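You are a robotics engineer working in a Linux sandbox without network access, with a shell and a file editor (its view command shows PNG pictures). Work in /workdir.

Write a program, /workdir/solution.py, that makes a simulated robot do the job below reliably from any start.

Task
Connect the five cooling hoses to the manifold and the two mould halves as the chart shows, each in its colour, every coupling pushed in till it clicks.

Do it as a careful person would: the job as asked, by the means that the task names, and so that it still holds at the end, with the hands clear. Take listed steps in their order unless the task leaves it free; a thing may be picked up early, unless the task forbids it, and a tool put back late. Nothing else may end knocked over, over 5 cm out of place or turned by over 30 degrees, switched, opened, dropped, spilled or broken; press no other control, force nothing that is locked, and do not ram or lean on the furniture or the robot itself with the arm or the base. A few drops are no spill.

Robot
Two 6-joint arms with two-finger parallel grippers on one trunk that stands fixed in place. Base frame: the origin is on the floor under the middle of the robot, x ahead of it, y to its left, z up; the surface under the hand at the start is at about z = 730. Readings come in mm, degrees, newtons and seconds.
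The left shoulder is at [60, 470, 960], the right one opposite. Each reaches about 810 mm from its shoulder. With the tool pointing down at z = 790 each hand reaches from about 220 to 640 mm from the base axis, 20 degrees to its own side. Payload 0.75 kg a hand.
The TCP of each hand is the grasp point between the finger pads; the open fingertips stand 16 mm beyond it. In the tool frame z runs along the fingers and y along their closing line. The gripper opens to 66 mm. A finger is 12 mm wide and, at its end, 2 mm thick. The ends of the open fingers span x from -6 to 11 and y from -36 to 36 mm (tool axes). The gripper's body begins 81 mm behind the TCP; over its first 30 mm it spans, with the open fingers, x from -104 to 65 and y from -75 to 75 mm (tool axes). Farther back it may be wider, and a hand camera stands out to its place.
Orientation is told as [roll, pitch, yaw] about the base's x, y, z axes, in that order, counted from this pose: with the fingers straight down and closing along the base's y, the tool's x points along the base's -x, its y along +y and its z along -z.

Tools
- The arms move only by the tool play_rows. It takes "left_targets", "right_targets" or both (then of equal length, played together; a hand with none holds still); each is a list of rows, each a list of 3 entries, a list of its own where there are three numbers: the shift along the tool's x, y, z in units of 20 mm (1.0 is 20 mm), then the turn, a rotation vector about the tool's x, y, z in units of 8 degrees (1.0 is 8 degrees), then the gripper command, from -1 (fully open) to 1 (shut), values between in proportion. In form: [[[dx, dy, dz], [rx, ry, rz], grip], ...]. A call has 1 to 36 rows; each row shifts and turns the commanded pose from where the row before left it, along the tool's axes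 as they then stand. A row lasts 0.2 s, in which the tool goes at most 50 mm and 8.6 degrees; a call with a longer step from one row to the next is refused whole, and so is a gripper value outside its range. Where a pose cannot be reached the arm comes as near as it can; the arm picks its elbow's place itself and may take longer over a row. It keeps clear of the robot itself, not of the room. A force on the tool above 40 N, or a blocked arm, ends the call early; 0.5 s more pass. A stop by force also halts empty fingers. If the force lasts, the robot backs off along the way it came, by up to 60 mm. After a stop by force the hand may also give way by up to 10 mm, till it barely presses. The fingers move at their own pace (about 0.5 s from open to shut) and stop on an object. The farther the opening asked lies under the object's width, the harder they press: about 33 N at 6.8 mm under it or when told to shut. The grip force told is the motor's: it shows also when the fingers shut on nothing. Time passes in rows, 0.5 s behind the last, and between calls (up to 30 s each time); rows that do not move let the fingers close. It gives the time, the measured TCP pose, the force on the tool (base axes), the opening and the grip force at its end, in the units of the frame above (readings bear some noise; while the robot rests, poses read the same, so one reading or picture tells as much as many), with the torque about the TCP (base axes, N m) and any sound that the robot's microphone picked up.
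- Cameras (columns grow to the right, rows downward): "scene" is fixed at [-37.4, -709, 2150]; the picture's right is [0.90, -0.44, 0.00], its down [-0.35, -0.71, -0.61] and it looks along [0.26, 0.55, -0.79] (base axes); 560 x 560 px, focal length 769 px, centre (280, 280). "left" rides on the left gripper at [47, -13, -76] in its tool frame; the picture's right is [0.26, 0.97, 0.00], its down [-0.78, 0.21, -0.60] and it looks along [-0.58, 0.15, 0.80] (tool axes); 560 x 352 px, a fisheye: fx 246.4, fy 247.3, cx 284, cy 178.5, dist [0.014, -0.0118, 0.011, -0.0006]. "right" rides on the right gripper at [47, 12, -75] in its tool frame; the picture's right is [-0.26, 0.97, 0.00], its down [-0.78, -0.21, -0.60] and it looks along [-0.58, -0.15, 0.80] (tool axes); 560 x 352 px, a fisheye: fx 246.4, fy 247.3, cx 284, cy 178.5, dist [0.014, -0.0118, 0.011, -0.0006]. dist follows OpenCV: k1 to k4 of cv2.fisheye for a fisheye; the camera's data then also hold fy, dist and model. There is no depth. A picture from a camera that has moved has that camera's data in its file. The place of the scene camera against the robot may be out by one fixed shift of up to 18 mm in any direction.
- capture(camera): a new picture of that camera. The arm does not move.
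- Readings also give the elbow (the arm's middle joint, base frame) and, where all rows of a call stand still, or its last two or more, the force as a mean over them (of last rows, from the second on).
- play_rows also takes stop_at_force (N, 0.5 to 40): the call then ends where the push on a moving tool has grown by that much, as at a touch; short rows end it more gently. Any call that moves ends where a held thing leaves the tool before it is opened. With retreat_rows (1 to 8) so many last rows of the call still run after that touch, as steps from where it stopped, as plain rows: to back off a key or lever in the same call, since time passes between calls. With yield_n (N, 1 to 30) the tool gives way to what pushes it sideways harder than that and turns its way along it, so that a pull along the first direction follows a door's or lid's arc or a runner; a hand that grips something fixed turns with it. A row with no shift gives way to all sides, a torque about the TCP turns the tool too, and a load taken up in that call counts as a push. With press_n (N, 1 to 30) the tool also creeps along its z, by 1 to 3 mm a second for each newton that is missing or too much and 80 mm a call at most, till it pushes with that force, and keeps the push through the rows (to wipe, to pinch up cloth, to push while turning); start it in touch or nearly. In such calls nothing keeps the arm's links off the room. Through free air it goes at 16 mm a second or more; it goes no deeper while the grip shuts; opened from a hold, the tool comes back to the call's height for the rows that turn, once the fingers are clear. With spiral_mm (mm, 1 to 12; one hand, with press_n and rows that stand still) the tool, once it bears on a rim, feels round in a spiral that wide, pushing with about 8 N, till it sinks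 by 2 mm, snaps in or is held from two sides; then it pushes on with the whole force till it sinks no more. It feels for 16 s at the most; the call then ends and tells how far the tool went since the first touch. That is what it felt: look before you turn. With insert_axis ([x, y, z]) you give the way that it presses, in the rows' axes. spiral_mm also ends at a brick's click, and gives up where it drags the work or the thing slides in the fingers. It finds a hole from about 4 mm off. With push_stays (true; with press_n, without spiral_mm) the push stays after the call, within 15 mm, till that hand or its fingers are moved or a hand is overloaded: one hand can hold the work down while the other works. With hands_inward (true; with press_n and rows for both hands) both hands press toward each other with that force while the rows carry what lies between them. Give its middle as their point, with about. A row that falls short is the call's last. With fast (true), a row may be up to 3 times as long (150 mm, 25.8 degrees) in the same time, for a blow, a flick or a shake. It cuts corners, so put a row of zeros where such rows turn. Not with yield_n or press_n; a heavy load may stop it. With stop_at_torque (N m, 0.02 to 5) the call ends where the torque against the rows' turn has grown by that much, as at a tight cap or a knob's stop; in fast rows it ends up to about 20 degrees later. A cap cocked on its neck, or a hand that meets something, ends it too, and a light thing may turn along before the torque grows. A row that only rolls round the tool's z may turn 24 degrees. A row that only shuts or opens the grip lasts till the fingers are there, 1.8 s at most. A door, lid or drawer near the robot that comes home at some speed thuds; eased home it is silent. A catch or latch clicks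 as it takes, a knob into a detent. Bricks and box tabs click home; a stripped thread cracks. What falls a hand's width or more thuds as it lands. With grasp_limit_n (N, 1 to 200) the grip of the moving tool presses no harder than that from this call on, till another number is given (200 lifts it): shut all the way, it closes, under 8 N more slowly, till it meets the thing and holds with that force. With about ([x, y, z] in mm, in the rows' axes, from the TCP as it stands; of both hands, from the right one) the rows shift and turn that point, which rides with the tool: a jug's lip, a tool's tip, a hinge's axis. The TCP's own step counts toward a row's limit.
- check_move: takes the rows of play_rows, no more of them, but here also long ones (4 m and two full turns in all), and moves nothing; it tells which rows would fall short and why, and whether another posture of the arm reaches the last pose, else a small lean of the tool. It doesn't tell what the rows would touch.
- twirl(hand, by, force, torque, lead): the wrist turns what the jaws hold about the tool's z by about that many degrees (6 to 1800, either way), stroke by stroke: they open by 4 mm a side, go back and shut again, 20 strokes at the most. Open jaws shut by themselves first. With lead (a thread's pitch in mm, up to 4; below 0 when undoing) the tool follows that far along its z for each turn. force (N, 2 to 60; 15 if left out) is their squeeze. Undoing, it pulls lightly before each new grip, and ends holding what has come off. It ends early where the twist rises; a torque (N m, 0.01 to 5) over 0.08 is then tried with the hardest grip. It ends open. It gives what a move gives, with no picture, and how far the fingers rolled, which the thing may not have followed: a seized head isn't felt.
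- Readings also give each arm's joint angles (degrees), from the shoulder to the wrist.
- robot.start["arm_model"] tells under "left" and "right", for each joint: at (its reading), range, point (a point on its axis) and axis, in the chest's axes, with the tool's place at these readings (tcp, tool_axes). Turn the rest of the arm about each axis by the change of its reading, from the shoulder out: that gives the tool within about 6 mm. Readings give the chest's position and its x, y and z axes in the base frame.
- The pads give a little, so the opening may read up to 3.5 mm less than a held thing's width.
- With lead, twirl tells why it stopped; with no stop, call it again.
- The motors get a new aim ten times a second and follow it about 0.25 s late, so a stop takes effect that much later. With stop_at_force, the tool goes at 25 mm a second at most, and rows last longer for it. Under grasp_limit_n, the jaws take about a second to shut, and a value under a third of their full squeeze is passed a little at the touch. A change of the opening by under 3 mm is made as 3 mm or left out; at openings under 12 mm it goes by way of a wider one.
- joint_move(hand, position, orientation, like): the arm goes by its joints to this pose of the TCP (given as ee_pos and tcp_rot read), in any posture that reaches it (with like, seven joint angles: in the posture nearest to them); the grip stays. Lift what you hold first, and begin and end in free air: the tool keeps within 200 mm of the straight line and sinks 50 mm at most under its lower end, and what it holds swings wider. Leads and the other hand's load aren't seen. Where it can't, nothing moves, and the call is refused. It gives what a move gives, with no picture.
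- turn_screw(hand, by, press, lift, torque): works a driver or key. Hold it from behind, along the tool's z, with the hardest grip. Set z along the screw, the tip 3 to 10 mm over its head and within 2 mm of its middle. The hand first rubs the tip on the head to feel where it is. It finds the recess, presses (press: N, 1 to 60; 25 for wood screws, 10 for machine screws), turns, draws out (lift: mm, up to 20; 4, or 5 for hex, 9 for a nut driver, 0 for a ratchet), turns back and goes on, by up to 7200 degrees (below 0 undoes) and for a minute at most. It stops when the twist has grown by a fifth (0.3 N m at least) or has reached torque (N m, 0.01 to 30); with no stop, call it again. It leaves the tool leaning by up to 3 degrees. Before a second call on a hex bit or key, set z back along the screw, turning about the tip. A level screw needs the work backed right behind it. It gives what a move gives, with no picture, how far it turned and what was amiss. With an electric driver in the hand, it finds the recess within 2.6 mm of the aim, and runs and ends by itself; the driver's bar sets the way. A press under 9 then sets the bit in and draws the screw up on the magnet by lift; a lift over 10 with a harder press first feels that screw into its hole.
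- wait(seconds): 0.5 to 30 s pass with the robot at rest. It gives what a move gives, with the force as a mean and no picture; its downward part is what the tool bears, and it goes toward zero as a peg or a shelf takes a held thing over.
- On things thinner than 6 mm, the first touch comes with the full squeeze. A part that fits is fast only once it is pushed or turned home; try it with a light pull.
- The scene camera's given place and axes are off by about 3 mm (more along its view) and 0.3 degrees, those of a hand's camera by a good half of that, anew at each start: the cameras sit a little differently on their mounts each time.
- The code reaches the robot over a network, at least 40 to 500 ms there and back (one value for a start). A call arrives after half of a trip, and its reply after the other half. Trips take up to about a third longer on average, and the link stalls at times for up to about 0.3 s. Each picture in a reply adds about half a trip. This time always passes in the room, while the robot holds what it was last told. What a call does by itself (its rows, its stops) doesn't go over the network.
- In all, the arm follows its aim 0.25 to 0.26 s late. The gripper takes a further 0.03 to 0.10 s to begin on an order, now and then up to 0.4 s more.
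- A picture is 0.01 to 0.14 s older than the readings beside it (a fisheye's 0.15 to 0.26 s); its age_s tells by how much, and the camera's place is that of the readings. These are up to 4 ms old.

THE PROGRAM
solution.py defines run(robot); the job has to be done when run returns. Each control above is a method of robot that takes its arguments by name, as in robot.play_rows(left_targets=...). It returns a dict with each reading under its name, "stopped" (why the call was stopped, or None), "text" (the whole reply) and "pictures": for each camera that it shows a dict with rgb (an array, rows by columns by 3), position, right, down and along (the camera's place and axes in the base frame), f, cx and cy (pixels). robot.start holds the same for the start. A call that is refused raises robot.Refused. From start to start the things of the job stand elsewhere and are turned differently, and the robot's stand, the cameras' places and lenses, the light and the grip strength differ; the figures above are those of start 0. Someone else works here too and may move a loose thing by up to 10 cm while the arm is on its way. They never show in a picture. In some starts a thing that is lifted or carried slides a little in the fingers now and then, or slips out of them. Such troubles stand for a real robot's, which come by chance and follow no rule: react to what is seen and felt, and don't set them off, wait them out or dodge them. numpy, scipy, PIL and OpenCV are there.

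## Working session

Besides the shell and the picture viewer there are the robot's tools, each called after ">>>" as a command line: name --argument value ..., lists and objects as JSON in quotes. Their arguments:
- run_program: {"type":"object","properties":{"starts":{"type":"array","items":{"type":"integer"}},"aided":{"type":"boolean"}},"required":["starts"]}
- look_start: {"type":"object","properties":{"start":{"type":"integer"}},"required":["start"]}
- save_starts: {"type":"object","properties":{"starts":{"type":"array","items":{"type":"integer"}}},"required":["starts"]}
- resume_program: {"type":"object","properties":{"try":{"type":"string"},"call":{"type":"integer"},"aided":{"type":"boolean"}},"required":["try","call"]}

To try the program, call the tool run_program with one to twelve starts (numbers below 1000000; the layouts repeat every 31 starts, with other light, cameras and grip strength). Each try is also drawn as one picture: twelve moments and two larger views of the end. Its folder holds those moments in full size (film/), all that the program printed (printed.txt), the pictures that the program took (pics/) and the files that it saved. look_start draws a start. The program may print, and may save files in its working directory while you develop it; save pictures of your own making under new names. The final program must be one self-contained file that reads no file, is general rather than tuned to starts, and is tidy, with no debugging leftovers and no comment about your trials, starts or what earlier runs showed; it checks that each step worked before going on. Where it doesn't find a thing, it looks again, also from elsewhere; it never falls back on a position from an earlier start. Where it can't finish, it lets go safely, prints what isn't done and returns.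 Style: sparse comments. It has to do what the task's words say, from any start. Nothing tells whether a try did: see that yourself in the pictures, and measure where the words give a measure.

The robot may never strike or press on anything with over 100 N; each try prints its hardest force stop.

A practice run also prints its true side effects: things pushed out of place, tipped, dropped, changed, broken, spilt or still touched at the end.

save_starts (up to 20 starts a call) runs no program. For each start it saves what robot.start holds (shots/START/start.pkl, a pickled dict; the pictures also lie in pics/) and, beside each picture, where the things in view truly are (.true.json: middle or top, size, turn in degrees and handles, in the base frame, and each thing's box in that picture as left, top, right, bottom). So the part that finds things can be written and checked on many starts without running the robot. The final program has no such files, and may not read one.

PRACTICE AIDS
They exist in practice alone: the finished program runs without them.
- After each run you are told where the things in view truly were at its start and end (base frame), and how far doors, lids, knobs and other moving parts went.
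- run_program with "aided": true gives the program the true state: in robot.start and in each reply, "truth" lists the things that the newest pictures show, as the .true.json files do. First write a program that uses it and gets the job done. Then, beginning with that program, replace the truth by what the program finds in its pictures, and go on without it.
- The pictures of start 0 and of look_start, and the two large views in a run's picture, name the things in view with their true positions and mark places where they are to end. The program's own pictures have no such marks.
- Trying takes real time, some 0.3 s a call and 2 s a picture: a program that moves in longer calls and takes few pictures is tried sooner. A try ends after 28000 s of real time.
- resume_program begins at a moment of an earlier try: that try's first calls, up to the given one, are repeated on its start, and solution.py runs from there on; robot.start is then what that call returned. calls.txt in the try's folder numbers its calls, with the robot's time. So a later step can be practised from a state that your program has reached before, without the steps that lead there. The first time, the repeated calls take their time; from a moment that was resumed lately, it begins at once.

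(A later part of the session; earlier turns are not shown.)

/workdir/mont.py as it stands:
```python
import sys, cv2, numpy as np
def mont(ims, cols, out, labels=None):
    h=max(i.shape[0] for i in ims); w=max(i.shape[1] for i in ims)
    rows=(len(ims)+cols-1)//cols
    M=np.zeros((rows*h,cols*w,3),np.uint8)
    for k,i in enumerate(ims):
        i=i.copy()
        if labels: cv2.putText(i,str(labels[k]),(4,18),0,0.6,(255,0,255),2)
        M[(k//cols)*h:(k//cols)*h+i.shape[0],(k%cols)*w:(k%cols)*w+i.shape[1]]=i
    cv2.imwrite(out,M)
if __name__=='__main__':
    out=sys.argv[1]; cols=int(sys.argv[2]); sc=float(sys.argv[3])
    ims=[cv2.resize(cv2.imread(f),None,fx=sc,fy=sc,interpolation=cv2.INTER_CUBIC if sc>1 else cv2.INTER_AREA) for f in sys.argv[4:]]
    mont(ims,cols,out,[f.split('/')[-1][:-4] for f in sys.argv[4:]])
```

```bash
cd /workdir; python3 -c "
import pickle, json, numpy as np
for i in range(31):
    T={}
    for j in [i]+([i+31] if i+31<40 else []):
      for c in ['scene','left','right']:
        for t in json.load(open(f'shots/{j}/pics/000_{c}.true.json'))['things']:
            if j==i: T[(t['name'],tuple(t['centre']))]=t
    print(i,' '.join('%s(%d,%d,%d y%d t%d)'%(t['name'][0],*t['centre'],t['yaw'],t['tilt']) for t in T.values() if 'coupling' in t['name']))
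    for t in T.values():
        if t['name']=='hose chart': print('     ',t['centre'],t['size'],t['yaw'],t['tilt'])
"
```

```text
0 b(290,465,738 y179 t90) b(286,-3,738 y0 t90) b(315,355,738 y180 t90) b(311,-113,738 y0 t90) r(474,488,738 y157 t90) r(364,36,738 y-8 t90) r(662,286,795 y94 t120) r(429,-7,738 y4 t93) y(351,310,738 y-155 t90) y(472,38,738 y23 t90)
1 b(299,479,738 y178 t90) b(284,11,738 y-2 t90) b(330,305,738 y-177 t90) b(355,-162,738 y3 t90) r(344,477,738 y-178 t90) r(358,9,738 y2 t90) r(403,385,738 y179 t90) r(395,-83,738 y-1 t90) y(450,253,738 y5 t90) y(475,-44,738 y-174 t90)
2 b(330,545,738 y168 t90) b(229,89,738 y-9 t90) b(266,410,738 y-167 t86) b(291,-57,738 y-3 t91) r(369,473,738 y174 t90) r(309,9,738 y-7 t90) r(342,376,738 y-156 t86) r(402,-88,738 y7 t90) y(419,200,738 y163 t90) y(348,-88,738 y-11 t90)
3 b(307,407,738 y179 t90) b(301,-61,738 y-1 t90) b(329,336,738 y178 t90) b(316,-132,738 y-1 t90) r(345,402,738 y-180 t90) r(349,-66,738 y1 t90) r(486,445,738 y169 t90) r(396,-15,738 y-11 t90) y(476,189,738 y-6 t90) y(447,-108,738 y175 t90)
4 b(285,493,738 y-178 t90) b(298,25,738 y2 t90) b(338,318,738 y179 t90) b(340,-150,738 y0 t90) r(349,436,738 y-180 t90) r(353,-32,738 y0 t90) r(412,406,738 y-177 t90) r(436,-61,738 y3 t90) y(464,328,738 y-3 t90) y(447,30,738 y177 t90)
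5 b(283,401,738 y179 t90) b(275,-67,738 y-1 t90) b(319,222,738 y-135 t86) b(439,-222,738 y-1 t90) r(351,360,738 y18 t90) r(443,-96,738 y-178 t90) r(425,352,738 y-175 t86) r(351,-110,738 y-6 t90) y(472,314,738 y1 t90) y(476,16,738 y-178 t90)
6 b(290,528,739 y-150 t92) b(545,166,820 y50 t84) b(251,455,738 y-177 t90) b(276,-12,738 y3 t90) r(369,537,738 y-7 t90) r(286,77,738 y170 t90) r(418,424,738 y-175 t90) r(417,-43,738 y1 t90) y(387,325,738 y-175 t89) y(380,28,738 y-5 t90)
7 b(283,357,738 y-179 t90) b(289,-111,738 y1 t90) b(322,391,738 y-179 t90) b(329,-77,738 y1 t90) r(476,358,738 y180 t90) r(475,-110,738 y0 t90) r(393,370,738 y178 t90) r(377,-97,738 y-2 t90) y(426,299,738 y-2 t90) y(419,1,738 y179 t90)
8 b(283,440,738 y180 t90) b(282,-28,738 y0 t90) b(387,231,738 y171 t90) b(341,-235,738 y-3 t90) r(331,357,738 y-179 t90) r(396,-102,738 y10 t87) r(393,366,738 y-176 t90) r(425,-101,738 y4 t90) y(477,374,738 y0 t90) y(479,76,738 y-179 t90)
9 b(296,458,738 y179 t90) b(284,-10,738 y-1 t90) b(354,380,738 y164 t90) b(323,-82,738 y6 t90) r(324,524,738 y4 t90) r(393,62,738 y-161 t92) r(389,339,738 y-176 t90) r(425,-128,738 y5 t90) y(476,269,738 y-6 t90) y(447,-28,738 y175 t90)
10 b(340,390,738 y178 t90) b(324,-78,738 y-2 t90) b(469,311,742 y163 t80) b(384,-136,738 y8 t91) r(357,467,738 y-174 t90) r(428,4,738 y5 t90) r(447,287,738 y-174 t90) r(499,-178,738 y8 t91) y(490,351,738 y180 t89) y(480,53,738 y-2 t90)
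11 b(246,454,738 y178 t90) b(228,-14,738 y-2 t90) b(264,376,738 y-177 t90) b(289,-91,738 y3 t90) r(309,397,738 y-179 t90) r(419,-50,738 y28 t90) r(416,392,738 y172 t90) r(340,-69,738 y-7 t90) y(356,363,738 y-162 t87) y(445,78,738 y18 t89)
12 b(300,413,738 y177 t90) b(275,-54,738 y-3 t90) b(317,300,738 y-175 t90) b(360,-166,738 y5 t90) r(433,467,738 y174 t90) r(374,3,738 y-7 t90) r(357,221,738 y-145 t86) y(449,310,738 y0 t90) y(452,11,738 y-179 t90)
13 b(239,373,738 y179 t90) b(230,-95,738 y-1 t90) b(288,337,738 y-179 t90) b(294,-131,738 y1 t90) r(418,476,738 y174 t90) r(446,13,738 y9 t87) r(426,298,738 y-176 t90) r(390,-167,738 y-8 t90) y(347,385,738 y-168 t89) y(384,89,738 y5 t90)
14 b(372,465,738 y172 t90) b(293,5,738 y-1 t91) b(324,291,738 y-162 t86) b(302,-176,738 y-4 t90) r(405,403,738 y-11 t90) r(353,-63,738 y176 t90) r(439,230,738 y-7 t90) r(497,-228,738 y-160 t90) y(487,189,738 y-50 t89) y(236,33,736 y116 t82)
15 b(314,444,738 y177 t90) b(291,-24,738 y-3 t90) b(340,237,738 y-175 t90) b(398,-227,738 y7 t90) r(342,467,738 y-153 t90) r(587,91,820 y40 t83) r(446,381,738 y-180 t90) r(449,-87,738 y1 t90) y(427,303,738 y179 t90) y(422,5,738 y-1 t90)
16 b(322,444,738 y177 t90) b(295,-23,738 y-3 t90) b(342,330,738 y175 t90) b(304,-137,738 y-5 t90) r(445,480,738 y170 t90) r(350,22,738 y-11 t90) r(495,183,738 y159 t90) r(474,-249,738 y36 t90) y(394,399,738 y16 t89) y(451,108,738 y-174 t90)
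17 b(328,540,738 y176 t90) b(275,76,738 y-10 t90) b(318,309,738 y-9 t89) b(315,-159,738 y-180 t90) r(373,464,738 y161 t90) r(355,6,738 y17 t91) r(419,375,738 y171 t90) r(263,-63,738 y-25 t90) y(467,265,738 y-2 t90) y(458,-33,738 y179 t90)
18 b(286,381,738 y179 t90) b(274,-87,738 y-1 t90) b(319,241,738 y-180 t90) b(322,-227,738 y0 t90) r(438,456,738 y169 t90) r(336,-1,738 y-16 t89) r(361,449,738 y170 t90) r(404,-9,738 y17 t90) y(429,313,738 y-175 t89) y(447,15,738 y3 t90)
19 b(254,412,738 y177 t90) b(227,-56,738 y-5 t90) b(274,297,738 y176 t90) b(241,-170,738 y-5 t90) r(348,398,738 y176 t90) r(318,-69,738 y-4 t90) r(417,352,738 y180 t90) r(417,-116,738 y0 t90) y(378,304,738 y0 t90) y(379,6,738 y-179 t90)
20 b(300,395,738 y-179 t90) b(306,-73,738 y1 t90) b(318,254,738 y-175 t90) b(360,-212,738 y6 t90) r(466,383,738 y162 t90) r(353,-70,738 y-10 t90) r(379,329,738 y-172 t90) r(424,-137,738 y-1 t90) y(445,230,738 y0 t90) y(450,-68,738 y-177 t89)
21 b(358,486,738 y175 t90) b(297,22,738 y-6 t90) b(286,334,738 y-159 t86) b(360,-127,738 y3 t92) r(388,395,738 y178 t90) r(371,-73,738 y-2 t90) r(443,360,738 y-179 t90) r(452,-108,738 y1 t90) y(434,254,738 y-1 t90) y(429,-44,738 y180 t90)
22 b(362,476,738 y170 t90) b(283,15,738 y-10 t90) b(342,268,738 y-180 t90) b(345,-200,738 y0 t90) r(439,396,738 y171 t90) r(373,-68,738 y-8 t90) r(475,279,738 y172 t90) r(409,-183,738 y-2 t90) y(430,252,738 y-176 t88) y(585,45,738 y78 t90)
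23 b(273,407,738 y176 t90) b(248,-60,738 y-3 t90) b(472,270,739 y125 t85) b(260,-119,738 y-7 t90) r(319,323,738 y179 t90) r(303,-145,738 y-2 t90) r(413,367,738 y175 t90) r(360,-97,738 y-5 t90) y(370,347,738 y-178 t89) y(423,57,738 y16 t88)
24 b(223,427,738 y-179 t90) b(230,-41,738 y1 t90) b(287,304,738 y-179 t90) b(293,-164,738 y1 t90) r(384,508,738 y171 t90) r(313,45,738 y-9 t90) r(424,375,738 y-170 t90) r(397,-87,738 y-14 t90) y(372,296,738 y-167 t90) y(446,7,738 y16 t88)
25 b(274,432,738 y-179 t90) b(281,-36,738 y1 t90) b(316,281,738 y-178 t90) b(330,-186,738 y2 t90) r(389,423,738 y176 t90) r(357,-44,738 y-4 t90) r(479,370,738 y173 t87) r(409,-88,738 y3 t90) y(421,286,738 y-166 t90) y(473,-8,738 y7 t90)
26 b(310,400,738 y178 t90) b(301,-68,738 y-1 t90) b(321,239,738 y-170 t90) b(398,-223,738 y6 t90) r(391,469,738 y174 t90) r(318,8,738 y-29 t87) r(468,357,738 y171 t90) r(394,-105,738 y-8 t90) y(470,256,738 y-9 t90) y(442,-41,738 y-12 t90)
27 b(233,375,738 y-179 t90) b(242,-93,738 y1 t90) b(275,294,738 y-178 t90) b(288,-174,738 y2 t90) r(343,473,738 y177 t90) r(322,5,738 y-3 t90) r(430,238,738 y-177 t90) r(459,-229,738 y4 t90) y(363,342,738 y0 t90) y(365,44,738 y-179 t90)
      [748.0, 201.0, 863.0] [420.0, 195.0, 265.0] -90.0 0
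28 b(284,415,738 y180 t90) b(419,-20,745 y39 t91) b(323,334,738 y179 t90) b(288,-133,738 y-6 t90) r(350,452,738 y179 t90) r(343,-16,738 y-1 t90) r(450,358,738 y170 t90) r(422,-108,738 y22 t91) y(462,326,738 y178 t90) y(443,29,738 y-5 t90)
29 b(316,456,738 y169 t90) b(299,-10,738 y2 t90) b(444,310,738 y-27 t90) b(310,-135,738 y178 t90) r(471,468,738 y177 t90) r(489,1,738 y-10 t86) r(390,284,738 y-173 t90) r(438,-181,738 y6 t90) y(495,200,738 y-7 t90) y(469,-97,738 y-180 t89)
30 b(329,455,738 y175 t90) b(287,-11,738 y-5 t90) b(333,315,738 y178 t90) b(319,-153,738 y-2 t90) r(417,450,738 y174 t90) r(372,-16,738 y-5 t90) r(485,371,738 y164 t90) r(406,-87,738 y0 t90) y(376,272,739 y11 t85) y(481,-5,738 y-166 t90)
```

```bash
cd /workdir; mkdir -p src; cat > src/base0.py <<'E'
import numpy as np, cv2, pickle, time
from scipy.spatial.transform import Rotation as Rot
R0=np.diag([-1.,1,-1])
def rpy(r,p,y): return Rot.from_euler('xyz',[r,p,y],degrees=True).as_matrix()@R0
def to_rpy(R): return Rot.from_matrix(R@R0).as_euler('xyz',degrees=True)
class X:
    def __init__(s,robot):
        s.r=robot; s.last=robot.start; s.log=[('start',{},robot.start)]; s.grip={'left':-1,'right':-1}
    def call(s,name,**k):
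        t=time.time()
        o=getattr(s.r,name)(**k); s.log.append((name,k,o))
        if 'left_ee_pos' in o: s.last=o
        s.dt=time.time()-t
        return o
    def pose(s,h): return np.array(s.last[h+'_ee_pos'],float),rpy(*s.last[h+'_tcp_rot'])
    def rows(s,p0,Ra,p1,Rb,g,step=30,astep=7,n=None):
        w=Rot.from_matrix(Ra.T@Rb).as_rotvec()
        n=n or max(1,int(np.ceil(max(np.linalg.norm(p1-p0)/step,np.degrees(np.linalg.norm(w))/astep))))
        out=[];R=Ra
        for i in range(n):
            out.append([(R.T@(p1-p0)/n/20).tolist(),(np.degrees(w)/n/8).tolist(),g])
            R=R@Rot.from_rotvec(w/n).as_matrix()
        return out
    def move(s,h,p,R,step=30,astep=7,**k):
        p0,Ra=s.pose(h)
        o=s.call('play_rows',**{h+'_targets':s.rows(p0,Ra,np.array(p,float),R,s.grip[h],step,astep)},**k)
        s.show(h,'move %s %s'%(np.round(p,1),np.round(to_rpy(R),1)))
        return o
    def show(s,h,tag=''):
        o=s.last
        print(len(s.log)-1,tag,'->',h,o[h+'_ee_pos'],o[h+'_tcp_rot'],'F',o[h+'_contact_force'],'w',o[h+'_gripper_width'],o[h+'_finger_force'],'stop',o['stopped'],'t',o['clock'],'dt %.1f'%s.dt,list(o.get('pictures',{})))
    def cap(s,c): return s.call('capture',camera=c)
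    def save(s): pickle.dump(s.log,open('log.pkl','wb'))
E
cat > src/e1.py <<'E'
def run(robot):
    x=X(robot)
    try:
        o=x.move('right',[300,-150,950],rpy(0,0,0)); print(o['text'])
        for i in range(3):
            x.call('play_rows',right_targets=[[[0,0,0],[0,0,0],-1]]*2); x.show('right','zero')
        for i in range(4):
            x.call('play_rows',right_targets=[[[0,.1,0],[0,0,0],-1]]); x.show('right','y+2')
        for i in range(4):
            x.call('play_rows',right_targets=[[[0,0,-.1],[0,0,0],-1]]); x.show('right','up2')
        o=x.cap('right'); print(o['text'],o.keys(),x.dt)
        x.move('right',[400,-60,850],rpy(0,-15,0)); x.cap('right')
        x.move('right',[460,-60,800],rpy(0,-15,0)); x.cap('right')
        x.move('right',[460,-60,800],rpy(0,0,0)); x.cap('right')
        x.move('right',[400,-60,900],rpy(0,20,0)); x.cap('right')
        x.move('right',[300,-300,950],rpy(0,0,0))
        x.move('left',[400,250,950],rpy(0,20,0)); x.cap('left')
        x.move('left',[400,250,850],rpy(0,-15,0)); x.cap('left')
        x.move('left',[460,200,800],rpy(0,-15,0)); x.cap('left')
        x.move('left',[460,330,800],rpy(0,-30,0)); x.cap('left')
        x.move('left',[400,385,850],rpy(0,0,0)); x.cap('left')
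        x.move('left',[400,385,790],rpy(0,0,90)); x.cap('left');x.cap('scene')
        o=x.call('check_move',left_targets=[[[0,-25,0],[0,0,0],-1]]); print(o)
    finally: x.save()
E
cat src/base0.py src/e1.py > solution.py
```

```text
(no output)
```

>>> run_program --starts '[1]' --aided true

```text
start 1: the program ran to its end; ended at 46 s after 36 calls; force stops 0; side effects: none; picture: runs/003_start1/film.png
truly, at the start (base frame, mm): blue hose middle [290.0, 245.0, 734.0]; blue hose coupling middle [299.0, 479.0, 738.0], turned 178.0 degrees; blue hose coupling middle [284.0, 11.0, 738.0], turned -2.0 degrees; blue hose middle [341.0, 71.0, 734.0]; blue hose coupling middle [330.0, 305.0, 738.0], turned -177.0 degrees; blue hose coupling middle [355.0, -162.0, 738.0], turned 3.0 degrees; red hose middle [350.0, 243.0, 735.0]; red hose coupling middle [344.0, 477.0, 738.0], turned -178.0 degrees; red hose coupling middle [358.0, 9.0, 738.0], turned 2.0 degrees; red hose middle [398.0, 151.0, 735.0]; red hose coupling middle [403.0, 385.0, 738.0], turned 179.0 degrees; red hose coupling middle [395.0, -83.0, 738.0], turned -1.0 degrees; yellow hose middle [462.0, 104.0, 735.0]; yellow hose coupling middle [450.0, 253.0, 738.0], turned 5.0 degrees; yellow hose coupling middle [475.0, -44.0, 738.0], turned -174.0 degrees; green riser block middle [320.0, -295.0, 755.0], turned -90.0 degrees
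truly, at the end (base frame, mm): blue hose middle [290.0, 245.0, 734.0]; blue hose coupling middle [299.0, 479.0, 738.0], turned 178.0 degrees; blue hose coupling middle [284.0, 11.0, 738.0], turned -2.0 degrees; blue hose middle [341.0, 71.0, 734.0]; blue hose coupling middle [330.0, 305.0, 738.0], turned -177.0 degrees; blue hose coupling middle [355.0, -162.0, 738.0], turned 3.0 degrees; red hose middle [350.0, 243.0, 735.0]; red hose coupling middle [344.0, 477.0, 738.0], turned -178.0 degrees; red hose coupling middle [358.0, 9.0, 738.0], turned 2.0 degrees; red hose middle [398.0, 151.0, 735.0]; red hose coupling middle [403.0, 385.0, 738.0], turned 179.0 degrees; red hose coupling middle [395.0, -83.0, 738.0], turned -1.0 degrees; yellow hose middle [462.0, 104.0, 735.0]; yellow hose coupling middle [450.0, 253.0, 738.0], turned 5.0 degrees; yellow hose coupling middle [475.0, -44.0, 738.0], turned -174.0 degrees; green riser block middle [320.0, -295.0, 755.0], turned -90.0 degrees
: [290.0, 245.0, 734.0], 'corners': [[298.0, 455.0, 738.0], [298.0, 455.0, 738.0], [285.0, 35.0, 738.0], [285.0, 35.0, 738.0]], 'top_z': 738.0}, {'name': 'blue hose coupling', 'centre': [299.0, 479.0, 738.0], 'size': [16.0, 16.0, 48.0], 'yaw': 178.0, 'tilt': 90, 'foot_top_z': [728.0, 748.0]}, {'name': 'blue hose coupling', 'centre': [284.0, 11.0, 738.0], 'size': [16.0, 16.0, 48.0], 'yaw': -2.0, 'tilt': 90, 'foot_top_z': [728.0, 748.0]}, {'name': 'blue hose', 'centre': [341.0, 71.0, 734.0], 'corners': [[354.0, -138.0, 738.0], [331.0, 281.0, 738.0], [331.0, 281.0, 738.0], [354.0, -138.0, 738.0]], 'top_z': 738.0}, {'name': 'blue hose coupling', 'centre': [330.0, 305.0, 738.0], 'size': [16.0, 16.0, 48.0], 'yaw': -177.0, 'tilt': 90, 'foot_top_z': [728.0, 748.0]}, {'name': 'blue hose coupling',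 'centre': [355.0, -162.0, 738.0], 'size': [16.0, 16.0, 48.0], 'yaw': 3.0, 'tilt': 90, 'foot_top_z': [728.0, 748.0]}, {'name': 'red hose', 'centre': [350.0, 243.0, 735.0], 'corners': [[357.0, 33.0, 738.0], [345.0, 453.0, 738.0], [345.0, 453.0, 738.0], [357.0, 33.0, 738.0]], 'top_z': 738.0}, {'name': 'red hose coupling', 'centre': [344.0, 477.0, 738.0], 'size': [16.0, 16.0, 48.0], 'yaw': -178.0, 'tilt': 90, 'foot_top_z': [728.0, 748.0]}, {'name': 'red hose coupling', 'centre': [358.0, 9.0, 738.0], 'size': [16.0, 16.0, 48.0], 'yaw': 2.0, 'tilt': 90, 'foot_top_z': [728.0, 748.0]}, {'name': 'red hose', 'centre': [398.0, 151.0, 735.0], 'corners': [[396.0, -59.0, 738.0], [402.0, 361.0, 738.0], [402.0, 361.0, 738.0], [396.0, -59.0, 738.0]], 'top_z': 738.0}, {'name': 'red hose coupling', 'centre': [403.0, 385.0, 738.0], 'size': [16.0, 16.0, 48.0], 'yaw': 179.0, 'tilt': 90, 'foot_top_z': [728.0, 748.0]}, {'name': 'red hose coupling', 'centre': [395.0, -83.0, 738.0], 'size': [16.0, 16.0, 48.0], 'yaw': -1.0, 'tilt': 90, 'foot_top_z': [728.0, 748.0]}, {'name': 'yellow hose', 'centre': [462.0, 104.0, 735.0], 'corners': [[473.0, -20.0, 738.0], [452.0, 229.0, 738.0], [452.0, 229.0, 738.0], [473.0, -20.0, 738.0]], 'top_z': 738.0}, {'name': 'yellow hose coupling', 'centre': [450.0, 253.0, 738.0], 'size': [16.0, 16.0, 48.0], 'yaw': 5.0, 'tilt': 90, 'foot_top_z': [730.0, 746.0]}, {'name': 'yellow hose coupling', 'centre': [475.0, -44.0, 738.0], 'size': [16.0, 16.0, 48.0], 'yaw': -174.0, 'tilt': 90, 'foot_top_z': [730.0, 746.0]}, {'name': 'green riser block', 'centre': [320.0, -295.0, 755.0], 'size': [40.0, 56.0, 50.0], 'yaw': -90.0, 'tilt': 0, 'foot_top_z': [730.0, 780.0]}], 'pictures': {}}
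```

```bash
cd /workdir; ls runs/003_start1 runs/003_start1/*/; cut -c1-330 runs/003_start1/printed.txt; head -5 runs/003_start1/calls.txt | cut -c1-300
```

```text
runs/003_start1:
calls.txt
film
film.png
log.pkl
pics
printed.txt
solution.py

runs/003_start1/film/:
00_0s.png
01_6s.png
02_11s.png
03_11s.png
04_18s.png
05_24s.png
06_30s.png
07_35s.png
08_44s.png
09_44s.png
10_45s.png
11_46s.png

runs/003_start1/pics/:
000_left.json
000_left.png
000_right.json
000_right.png
000_scene.json
000_scene.png
015_right.json
015_right.png
018_right.json
018_right.png
020_right.json
020_right.png
022_right.json
022_right.png
025_right.json
025_right.png
029_left.json
029_left.png
031_left.json
031_left.png
033_left.json
033_left.png
036_left.json
036_left.png
038_left.json
038_left.png
041_left.json
041_left.png
042_scene.json
042_scene.png
1 move [ 300 -150  950] [0. 0. 0.] -> right [299.3, -145.6, 947.6] [0.0, 0.3, 0.1] F [4.3, 5.6, -0.2] w 66.0 0.0 stop None t 2.0 dt 1.7 []
clock: 2.0
left_ee_pos: [281.5, 380.9, 1100.8]
left_tcp_rot: [0.4, 0.7, 0.0]
left_contact_force: [1.7, -1.0, 1.3]
left_ft_torque: [0.06, 0.03, 0.03]
left_gripper_width: 66.0
left_finger_force: 0.1
left_joint angles: [22.0, -21.7, 0.0, 104.1, 0.0, 98.5, 21.9]
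left_elbow: [8.0, 491.0, 1260.9]
right_ee_pos: [299.3, -145.6, 947.6]
right_tcp_rot: [0.0, 0.3, 0.1]
right_contact_force: [4.3, 5.6, -0.2]
right_ft_torque: [0.02, 0.02, -0.09]
right_gripper_width: 66.0
right_finger_force: 0.0
right_joint angles: [53.4, 11.7, 0.0, 96.7, 0.3, 71.8, 53.2]
right_elbow: [130.8, -373.8, 1242.0]
right joints allow a turn about the tool's z of: [120.0, -220.0]
chest position: [0.1, -0.1, 960.1]
chest axes: [[1.0, 0.0, 0.0], [0.0, 1.0, 0.0], [0.0, 0.0, 1.0]]
2 zero -> right [298.9, -146.5, 947.2] [0.0, 0.3, 0.1] F [4.5, 7.2, 0.4] w 66.0 0.1 stop None t 3.4 dt 0.7 []
3 zero -> right [298.9, -146.7, 947.2] [0.0, 0.3, 0.1] F [3.7, 5.8, 0.1] w 66.0 0.1 stop None t 4.6 dt 0.7 []
4 zero -> right [298.9, -146.8, 947.2] [0.0, 0.3, 0.1] F [3.9, 5.4, -0.5] w 66.0 0.1 stop None t 5.9 dt 0.8 []
5 y+2 -> right [298.8, -146.9, 947.2] [0.0, 0.3, 0.1] F [0.0, 2.3, -1.5] w 66.0 0.0 stop None t 7.0 dt 1.6 []
6 y+2 -> right [298.3, -147.2, 947.4] [-0.1, 0.4, 0.1] F [-1.2, -0.3, -1.4] w 66.0 0.0 stop None t 8.0 dt 0.8 []
7 y+2 -> right [298.2, -147.3, 947.7] [-0.2, 0.4, 0.1] F [-1.1, -3.3, -3.1] w 66.0 0.2 stop None t 9.2 dt 1.2 []
8 y+2 -> right [299.7, -145.3, 950.2] [0.1, 0.2, 0.2] F [-3.6, -4.6, -1.8] w 66.0 0.0 stop None t 10.3 dt 0.8 []
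9 up2 -> right [299.5, -145.2, 951.6] [0.1, 0.2, 0.2] F [-2.5, -4.2, -2.7] w 66.0 0.0 stop None t 11.4 dt 0.9 []
10 up2 -> right [299.2, -145.5, 951.9] [0.0, 0.3, 0.2] F [-1.2, -3.9, -2.0] w 66.0 0.0 stop None t 12.6 dt 1.2 []
11 up2 -> right [299.1, -145.2, 953.2] [-0.1, 0.4, 0.2] F [-0.4, -2.0, -2.4] w 66.0 0.0 stop None t 13.7 dt 0.9 []
12 up2 -> right [299.4, -145.1, 954.7] [-0.2, 0.4, 0.2] F [-1.2, -3.0, -3.0] w 66.0 0.0 stop None t 14.8 dt 1.1 []
taken dict_keys(['stopped', 'text', 'taken', 'truth', 'pictures']) 1.615659475326538
14 move [400 -60 850] [  0. -15.   0.] -> right [398.9, -60.6, 856.8] [0.2, -15.1, -0.3] F [-4.4, -7.7, 0.7] w 66.0 0.1 stop None t 17.6 dt 1.5 []
16 move [460 -60 800] [  0. -15.   0.] -> right [458.7, -56.9, 800.0] [0.2, -15.1, -0.2] F [-6.1, -7.3, 1.4] w 66.0 0.0 stop None t 19.7 dt 1.7 []
18 move [460 -60 800] [0. 0. 0.] -> right [461.5, -58.6, 800.9] [0.3, -0.3, 0.2] F [-9.2, -9.7, 1.1] w 66.0 0.0 stop None t 21.9 dt 1.3 []
20 move [400 -60 900] [ 0. 20.  0.] -> right [400.0, -58.6, 889.0] [-1.2, 20.5, -0.1] F [-2.9, -3.4, -2.3] w 66.0 0.1 stop None t 24.2 dt 1.4 []
22 move [ 300 -300  950] [0. 0. 0.] -> right [302.8, -298.8, 953.9] [1.7, -0.1, -0.6] F [3.8, 3.8, 0.2] w 66.0 0.1 stop None t 27.5 dt 1.9 []
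23 move [400 250 950] [ 0. 20.  0.] -> left [399.4, 254.1, 949.0] [0.6, 20.1, 0.3] F [-7.1, 3.2, -2.0] w 66.0 0.1 stop None t 30.0 dt 1.7 []
25 move [400 250 850] [  0. -15.   0.] -> left [402.7, 247.6, 846.1] [0.1, -14.1, 0.1] F [5.2, -3.1, -2.8] w 66.0 0.1 stop None t 32.6 dt 1.5 []
27 move [460 200 800] [  0. -15.   0.] -> left [457.9, 202.3, 805.1] [-0.2, -15.5, -0.1] F [-3.7, 3.7, 1.6] w 66.0 0.1 stop None t 34.9 dt 2.1 []
29 move [460 330 800] [  0. -30.   0.] -> left [459.9, 323.3, 794.6] [0.0, -29.5, 0.0] F [5.0, -3.3, -2.1] w 66.0 0.0 stop None t 37.3 dt 1.8 []
31 move [400 385 850] [0. 0. 0.] -> left [394.4, 386.5, 847.2] [-0.1, 0.1, 0.1] F [0.4, -0.4, -3.6] w 66.0 0.1 stop None t 39.8 dt 1.8 []
33 move [400 385 790] [ 0.  0. 90.] -> left [408.1, 382.9, 800.9] [-1.3, 0.5, 89.2] F [0.1, -0.3, 2.6] w 66.0 0.2 stop None t 43.9 dt 3.4 []
{'stopped': None, 'text': 'left hand would fall short: row 1 (row 1: joint 2 at its end (1 is at the shoulder); short by 247.0 mm and 0.0 degrees; no clear posture reaches the last pose from here)', 'left hand would fall short': 'row 1 (row 1: joint 2 at its end (1 is at the shoulder); short by 247.0 mm and 0.0 degrees; no clear
1 2.0 s play_rows
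2 3.4 s play_rows
3 4.6 s play_rows
4 5.9 s play_rows
5 7.0 s play_rows
```

```bash
cd /workdir; python3 mont.py v/a.png 3 1.25 runs/003_start1/pics/0{15,18,20,22,25}_right.png runs/003_start1/pics/0{29,31,33,36,38,41}_left.png; python3 -c "
import pickle
L=pickle.load(open('runs/003_start1/log.pkl','rb'))
o=L[15][2]; print(L[15][0],o.keys(), o['taken']); print([ (k,v) for k,v in o['pictures']['right'].items() if k!='rgb']); print(o['truth'][:3])
print(L[14][2].keys())
"
```

```text
capture dict_keys(['stopped', 'text', 'taken', 'truth', 'pictures']) 
[('position', array([334.3, -47.9, 917.2])), ('right', array([0.2492, 0.9657, 0.073 ])), ('down', array([ 0.5897, -0.2111,  0.7795])), ('along', array([ 0.7682, -0.1513, -0.622 ])), ('f', 246.4), ('cx', 284.0), ('cy', 178.5), ('fy', 247.3), ('dist', array([ 0.014 , -0.0118,  0.011 , -0.0006])), ('model', 'fisheye'), ('age_s', 0.209)]
[{'name': 'blue hose', 'centre': [290.0, 245.0, 734.0], 'corners': [[298.0, 455.0, 738.0], [298.0, 455.0, 738.0], [285.0, 35.0, 738.0], [285.0, 35.0, 738.0]], 'top_z': 738.0}, {'name': 'blue hose coupling', 'centre': [299.0, 479.0, 738.0], 'size': [16.0, 16.0, 48.0], 'yaw': 178.0, 'tilt': 90, 'foot_top_z': [728.0, 748.0]}, {'name': 'blue hose coupling', 'centre': [284.0, 11.0, 738.0], 'size': [16.0, 16.0, 48.0], 'yaw': -2.0, 'tilt': 90, 'foot_top_z': [728.0, 748.0]}]
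dict_keys(['stopped', 'text', 'clock', 'left_ee_pos', 'left_tcp_rot', 'left_contact_force', 'left_ft_torque', 'left_gripper_width', 'left_finger_force', 'left_joint angles', 'left_elbow', 'right_ee_pos', 'right_tcp_rot', 'right_contact_force', 'right_ft_torque', 'right_gripper_width', 'right_finger_force', 'right_joint angles', 'right_elbow', "right joints allow a turn about the tool's z of", 'chest position', 'chest axes', 'truth', 'pictures'])
```

View /workdir/v/a.png

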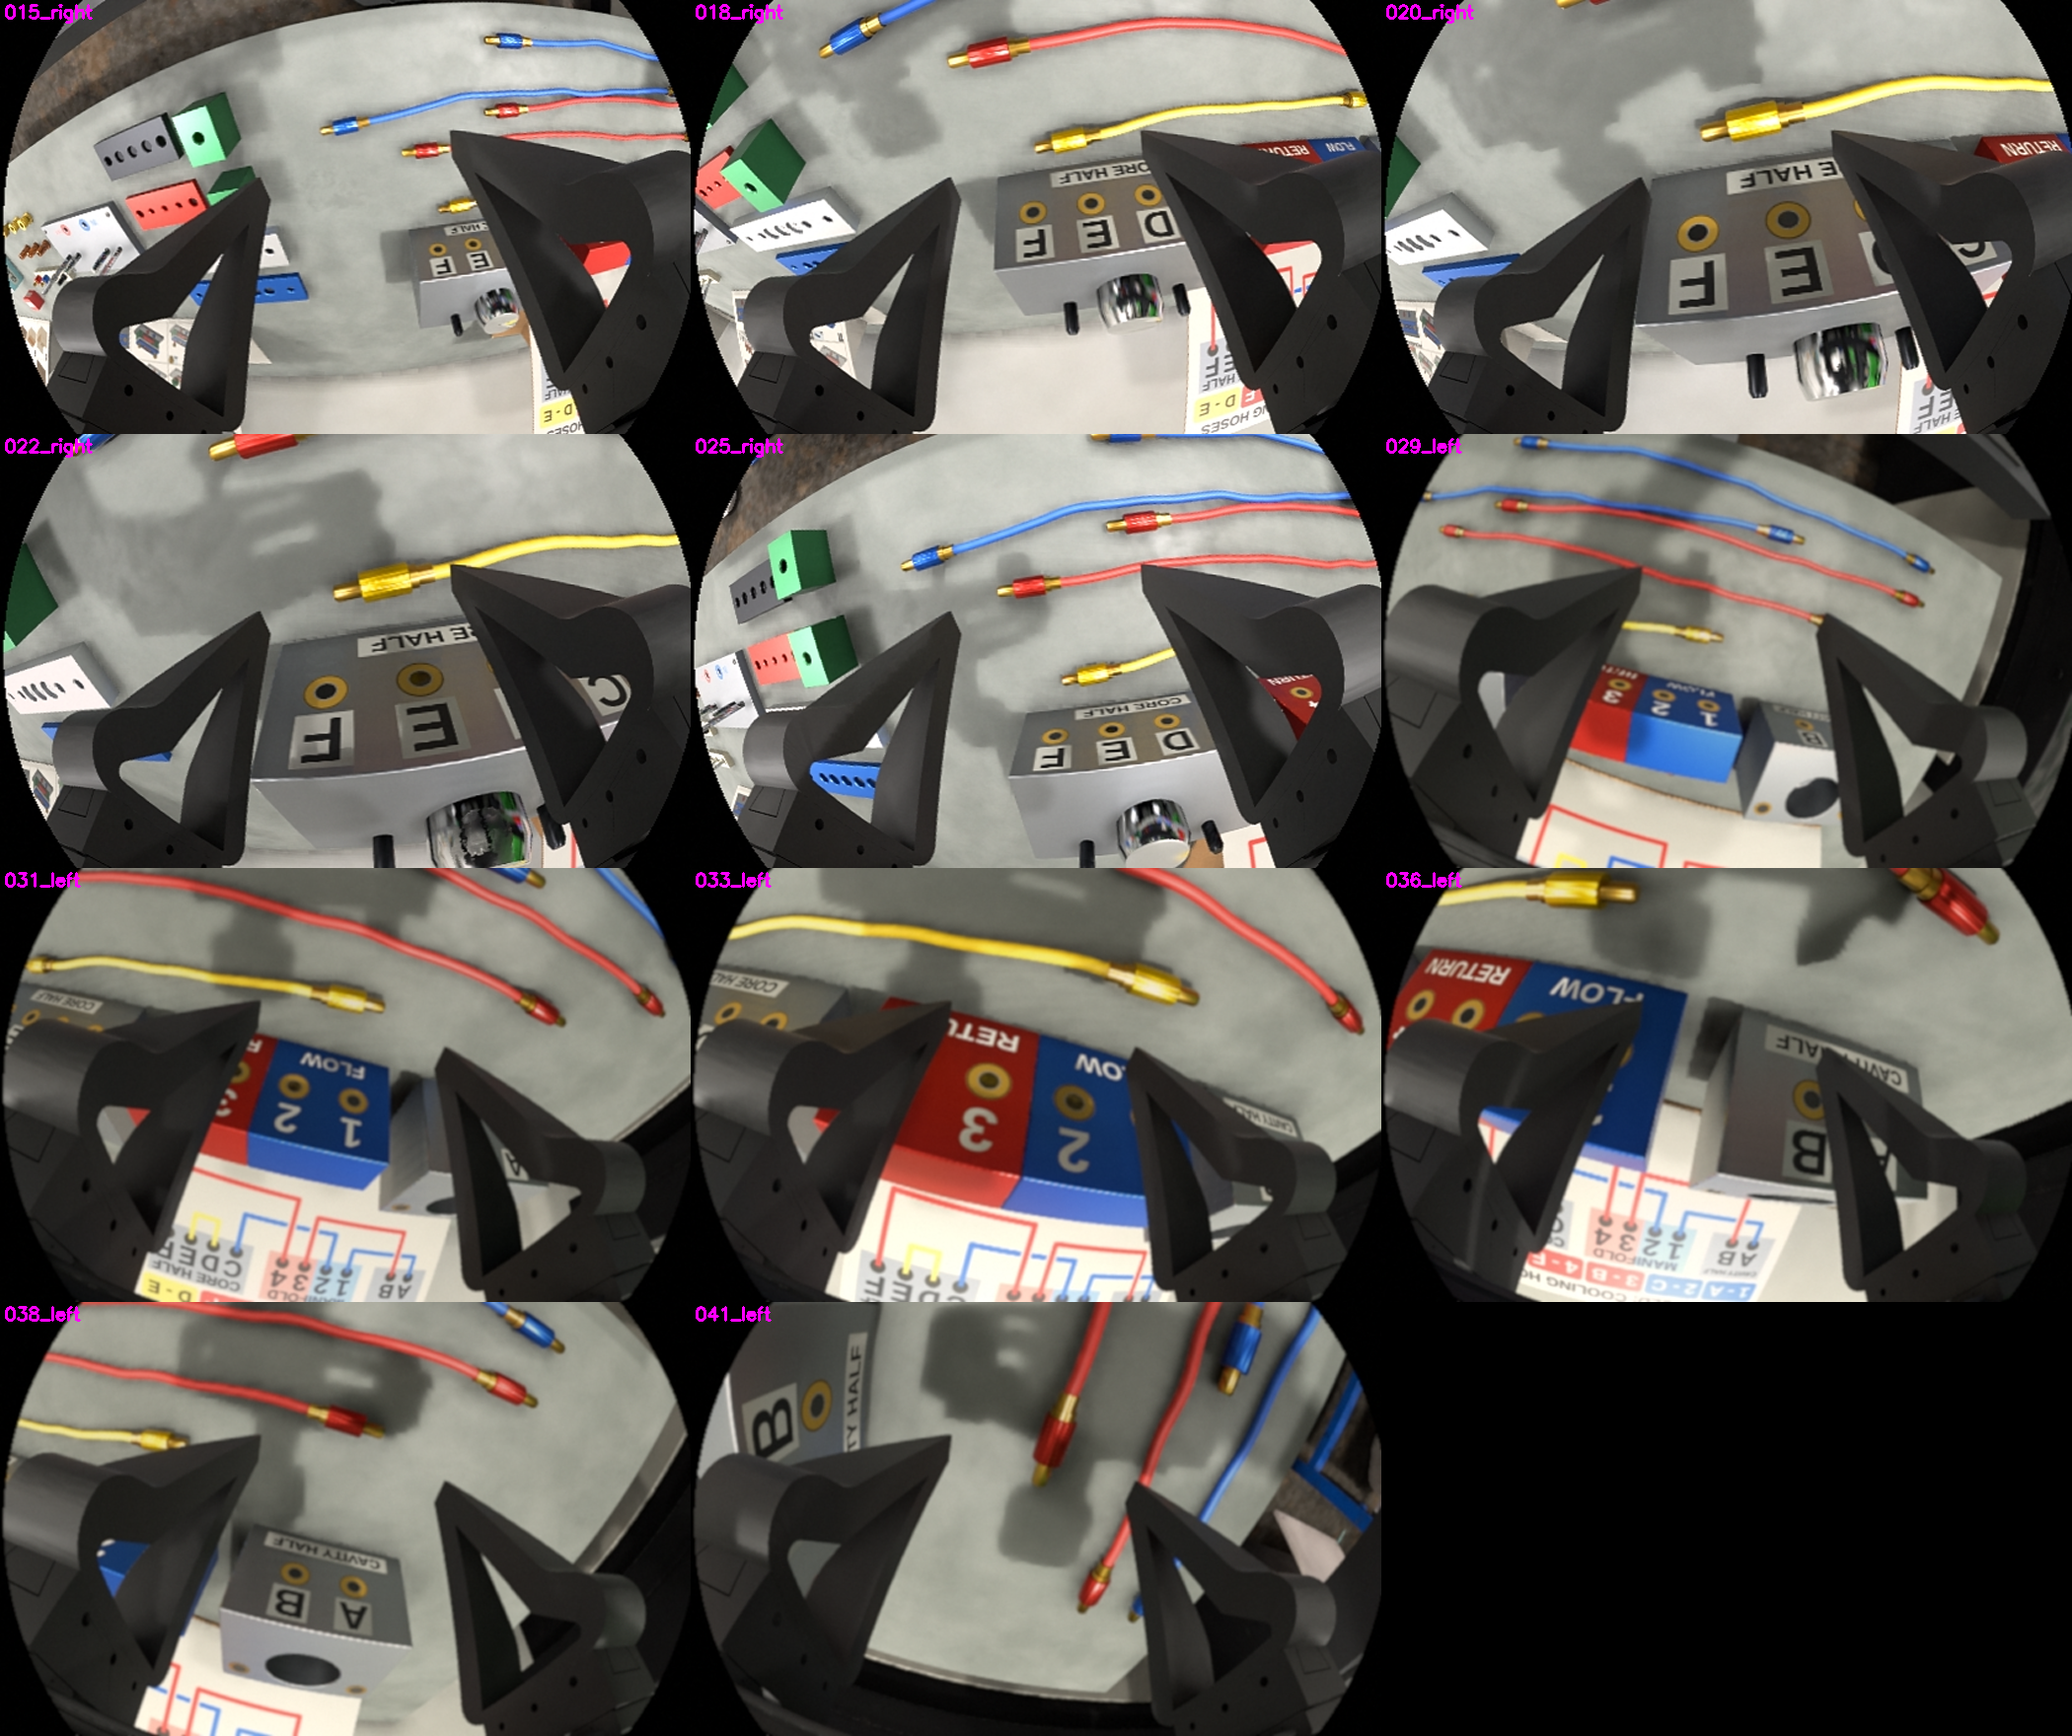

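```bash
cd /workdir; python3 -c "
import cv2,numpy as np
from mont import mont
a=cv2.imread('runs/003_start1/pics/022_right.png')[80:260,220:420]
b=cv2.imread('runs/003_start1/pics/018_right.png')[10:190,180:380]
c=cv2.imread('runs/003_start1/pics/041_left.png')[0:180,230:430]
d=cv2.imread('runs/003_start1/pics/033_left.png')[60:240,200:400]
mont([cv2.resize(i,None,fx=4,fy=4,interpolation=cv2.INTER_CUBIC) for i in (a,b,c,d)],2,'v/a.png')
"
```

```text
(no output)
```

View /workdir/v/a.png

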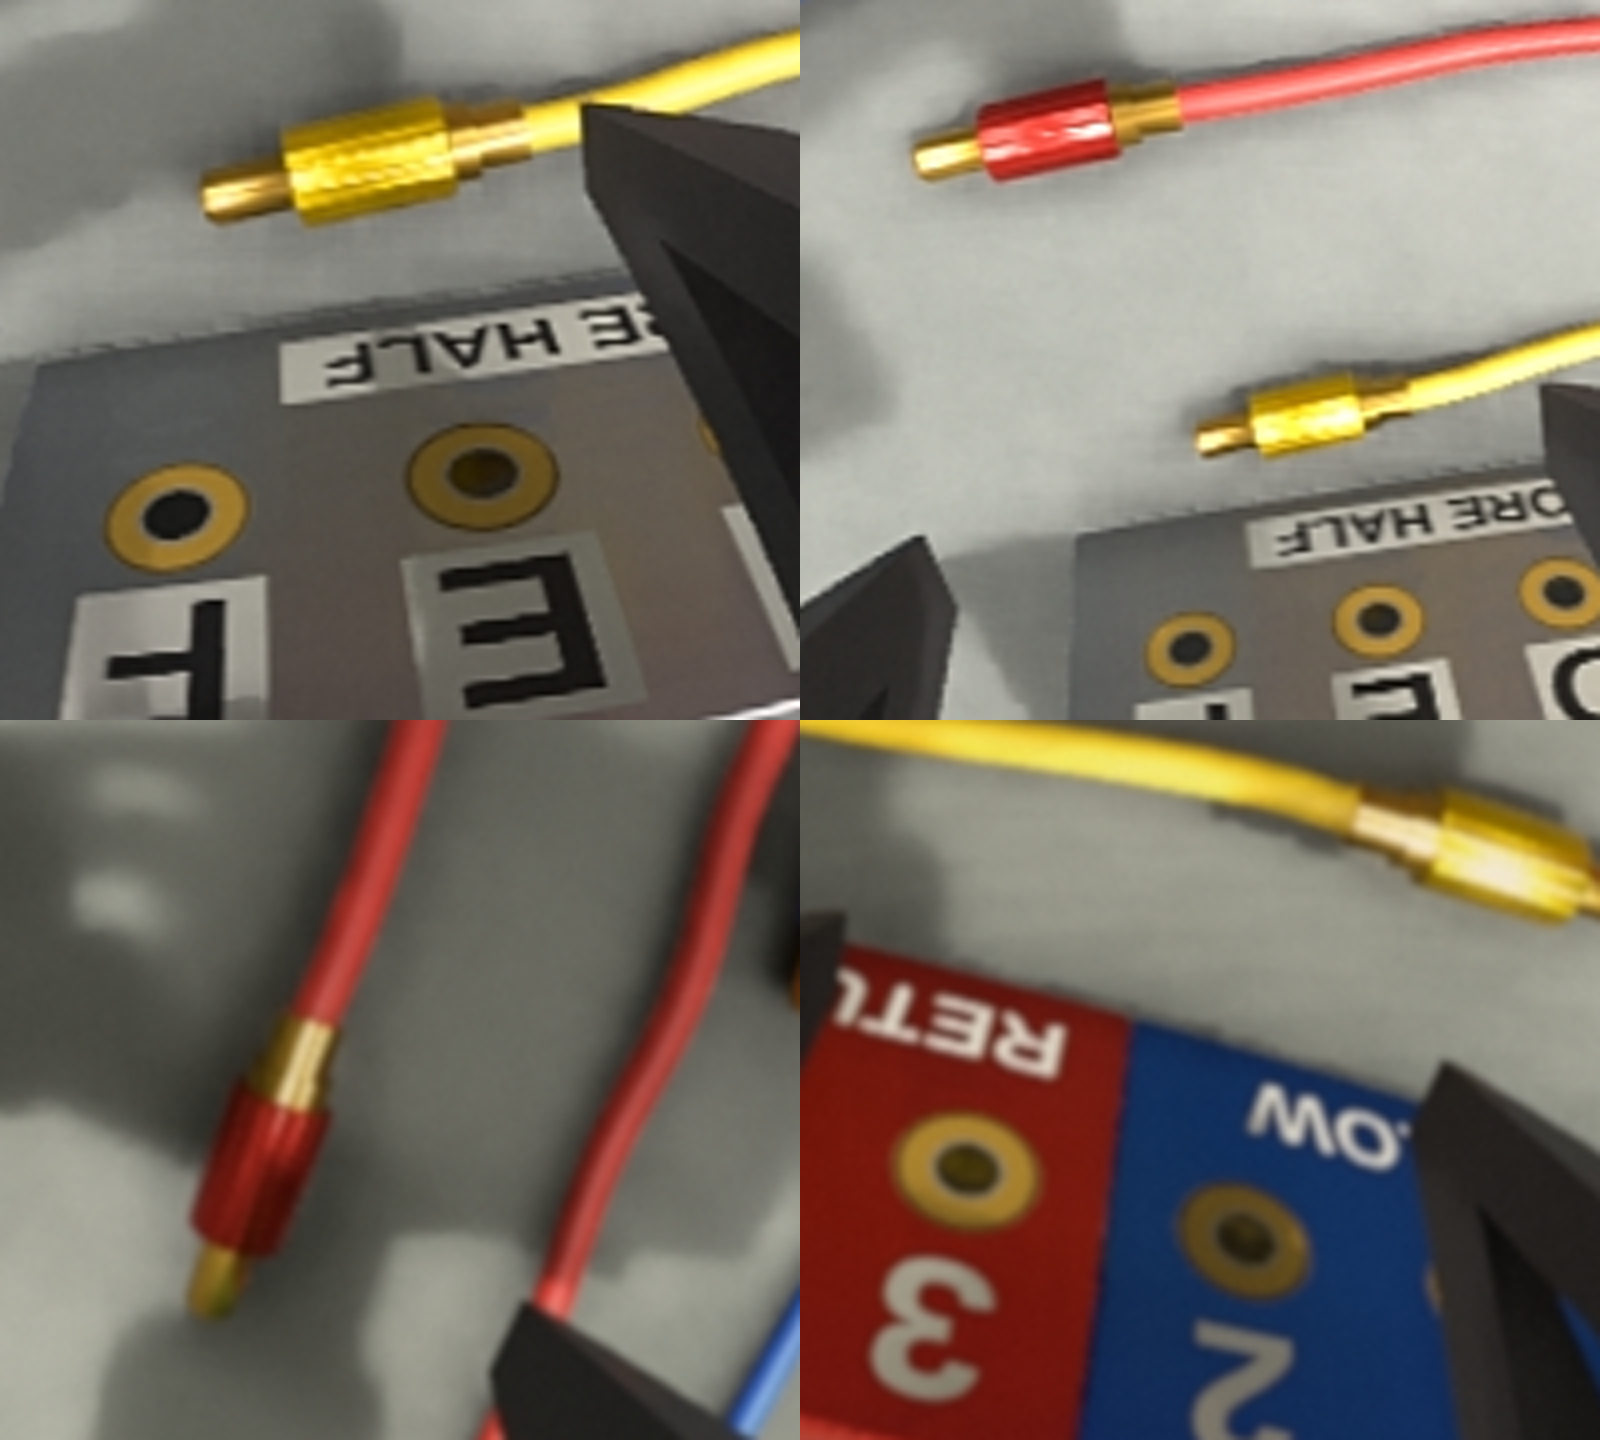

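```bash
cd /workdir; cat > src/base1.py <<'E'
import numpy as np, cv2, pickle, time
from scipy.spatial.transform import Rotation as Rot
R0=np.diag([-1.,1,-1])
def rpy(r,p,y): return Rot.from_euler('xyz',[r,p,y],degrees=True).as_matrix()@R0
def to_rpy(R): return Rot.from_matrix(R@R0).as_euler('xyz',degrees=True)
def rv(w): return cv2.Rodrigues(np.asarray(w,float))[0]
def logR(R): return Rot.from_matrix(R).as_rotvec()
class Kin:
    def __init__(s,m,chest):
        k=[0,1,3,4,5,6]
        s.at=np.radians(np.array(m['at'])[k]); s.lim=np.radians(np.array(m['range'])[k])
        s.pt=np.array(m['point'])[k]+chest; s.ax=np.array(m['axis'])[k]; s.ax/=np.linalg.norm(s.ax,axis=1)[:,None]
        s.p=np.array(m['tcp'])+chest; s.R=Rot.from_matrix(np.array(m['tool_axes']).T).as_matrix()
    def fk(s,q,jac=False):
        R=np.eye(3);t=np.zeros(3);A=[];P=[]
        for i in range(6):
            A.append(R@s.ax[i]);P.append(R@s.pt[i]+t)
            Ri=rv(s.ax[i]*(q[i]-s.at[i])); t=t+R@(s.pt[i]-Ri@s.pt[i]); R=R@Ri
        p=R@s.p+t
        if not jac: return p,R@s.R
        A=np.array(A);P=np.array(P)
        return p,R@s.R,np.vstack([np.cross(A,p-P).T,A.T]),P
    def ik(s,p,R,q):
        q=np.array(q,float);W=np.array([1,1,1,200,200,200.])
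        for i in range(60):
            a,B,J,_=s.fk(q,True); e=np.r_[p-a,logR(R@B.T)]*W
            if np.abs(e).max()<.05: break
            J=J*W[:,None]; d=np.linalg.solve(J.T@J+100*np.eye(6),J.T@e); d*=min(1,.4/np.abs(d).max())
            q=np.clip(q+d,s.lim[:,0],s.lim[:,1])
        return q,np.linalg.norm(e)
def jq(o,h): return np.radians(np.array(o[h+'_joint angles'])[[0,1,3,4,5,6]])
class X:
    def __init__(s,robot):
        s.r=robot; s.last=robot.start; s.log=[('start',{},robot.start,None)]; s.grip={'left':-1,'right':-1}
        s.cmd={h:s.pose(h) for h in s.grip}; s.dt=0
        if 'arm_model' in robot.start: s.kin={h:Kin(robot.start['arm_model'][h],np.array([0,0,960.])) for h in s.grip}
    def call(s,name,**k):
        t=time.time()
        o=getattr(s.r,name)(**k); s.log.append((name,k,o,dict(s.cmd)))
        if 'left_ee_pos' in o: s.last=o
        s.dt=time.time()-t
        return o
    def pose(s,h): return np.array(s.last[h+'_ee_pos'],float),rpy(*s.last[h+'_tcp_rot'])
    def rows(s,p0,Ra,p1,Rb,g,step=30,astep=7,n=None):
        w=logR(Ra.T@Rb)
        n=n or max(1,int(np.ceil(max(np.linalg.norm(p1-p0)/step,np.degrees(np.linalg.norm(w))/astep))))
        out=[];R=Ra
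        for i in range(n):
            out.append([(R.T@(p1-p0)/n/20).tolist(),(np.degrees(w)/n/8).tolist(),g])
            R=R@rv(w/n)
        return out
    def move(s,h,p,R=None,step=30,astep=7,hold=0,**k):
        p0,Ra=s.cmd[h]; p=np.array(p,float)
        if R is None: R=Ra
        s.cmd[h]=(p,R)
        rows=s.rows(p0,Ra,p,R,s.grip[h],step,astep)+[[[0,0,0],[0,0,0],s.grip[h]]]*hold
        for i in range(0,len(rows),36):
            o=s.call('play_rows',**{h+'_targets':rows[i:i+36]},**k)
        s.show(h,'move %s %s'%(np.round(p,1),np.round(to_rpy(R),1)))
        return o
    def jaws(s,h,w,**k):
        s.grip[h]=float(np.clip(1-w/33,-1,1))
        o=s.call('play_rows',**{h+'_targets':[[[0,0,0],[0,0,0],s.grip[h]]]},**k); s.show(h,'jaws %s'%w); return o
    def show(s,h,tag=''):
        o=s.last; p,R=s.pose(h)
        print(len(s.log)-1,tag,'->',h[0],'err',np.round(p-s.cmd[h][0],1),np.round(np.degrees(logR(R@s.cmd[h][1].T)),1),'F',o[h+'_contact_force'],'w',o[h+'_gripper_width'],o[h+'_finger_force'],'stop',o['stopped'],'t',o['clock'],{k:v for k,v in o.items() if not k.startswith(('left','right','chest')) and k not in('stopped','text','clock','truth','pictures','arm_model')})
    def cap(s,c): return s.call('capture',camera=c)
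    def save(s): pickle.dump(s.log,open('log.pkl','wb'))
E
cat > src/e2.py <<'E'
def run(robot):
    x=X(robot); rng=np.random.default_rng(1)
    try:
        x.move('right',[280,-330,980],rpy(0,0,0))
        for h,sg in(('left',1),('right',-1)):
            n=0
            while n<26:
                p=np.array([rng.uniform(300,450),rng.uniform(50,400) if sg>0 else rng.uniform(-150,120),rng.uniform(850,960)])
                R=rpy(rng.uniform(-10,10)-sg*rng.uniform(0,25),rng.uniform(-30,15),rng.uniform(-20,20)-sg*rng.choice([0,0,30,60]))
                q,e=x.kin[h].ik(p,R,jq(x.last,h))
                if e>1 or q[2]<np.radians(15) or q[1]>np.radians(64) or abs(q[4])<.3: continue
                n+=1
                x.move(h,p,R); x.cap(h)
            x.move(h,[280,sg*400,980],rpy(0,0,0))
        x.cap('scene')
    finally: x.save()
E
cat src/base1.py src/e2.py > solution.py
```

```text
(no output)
```

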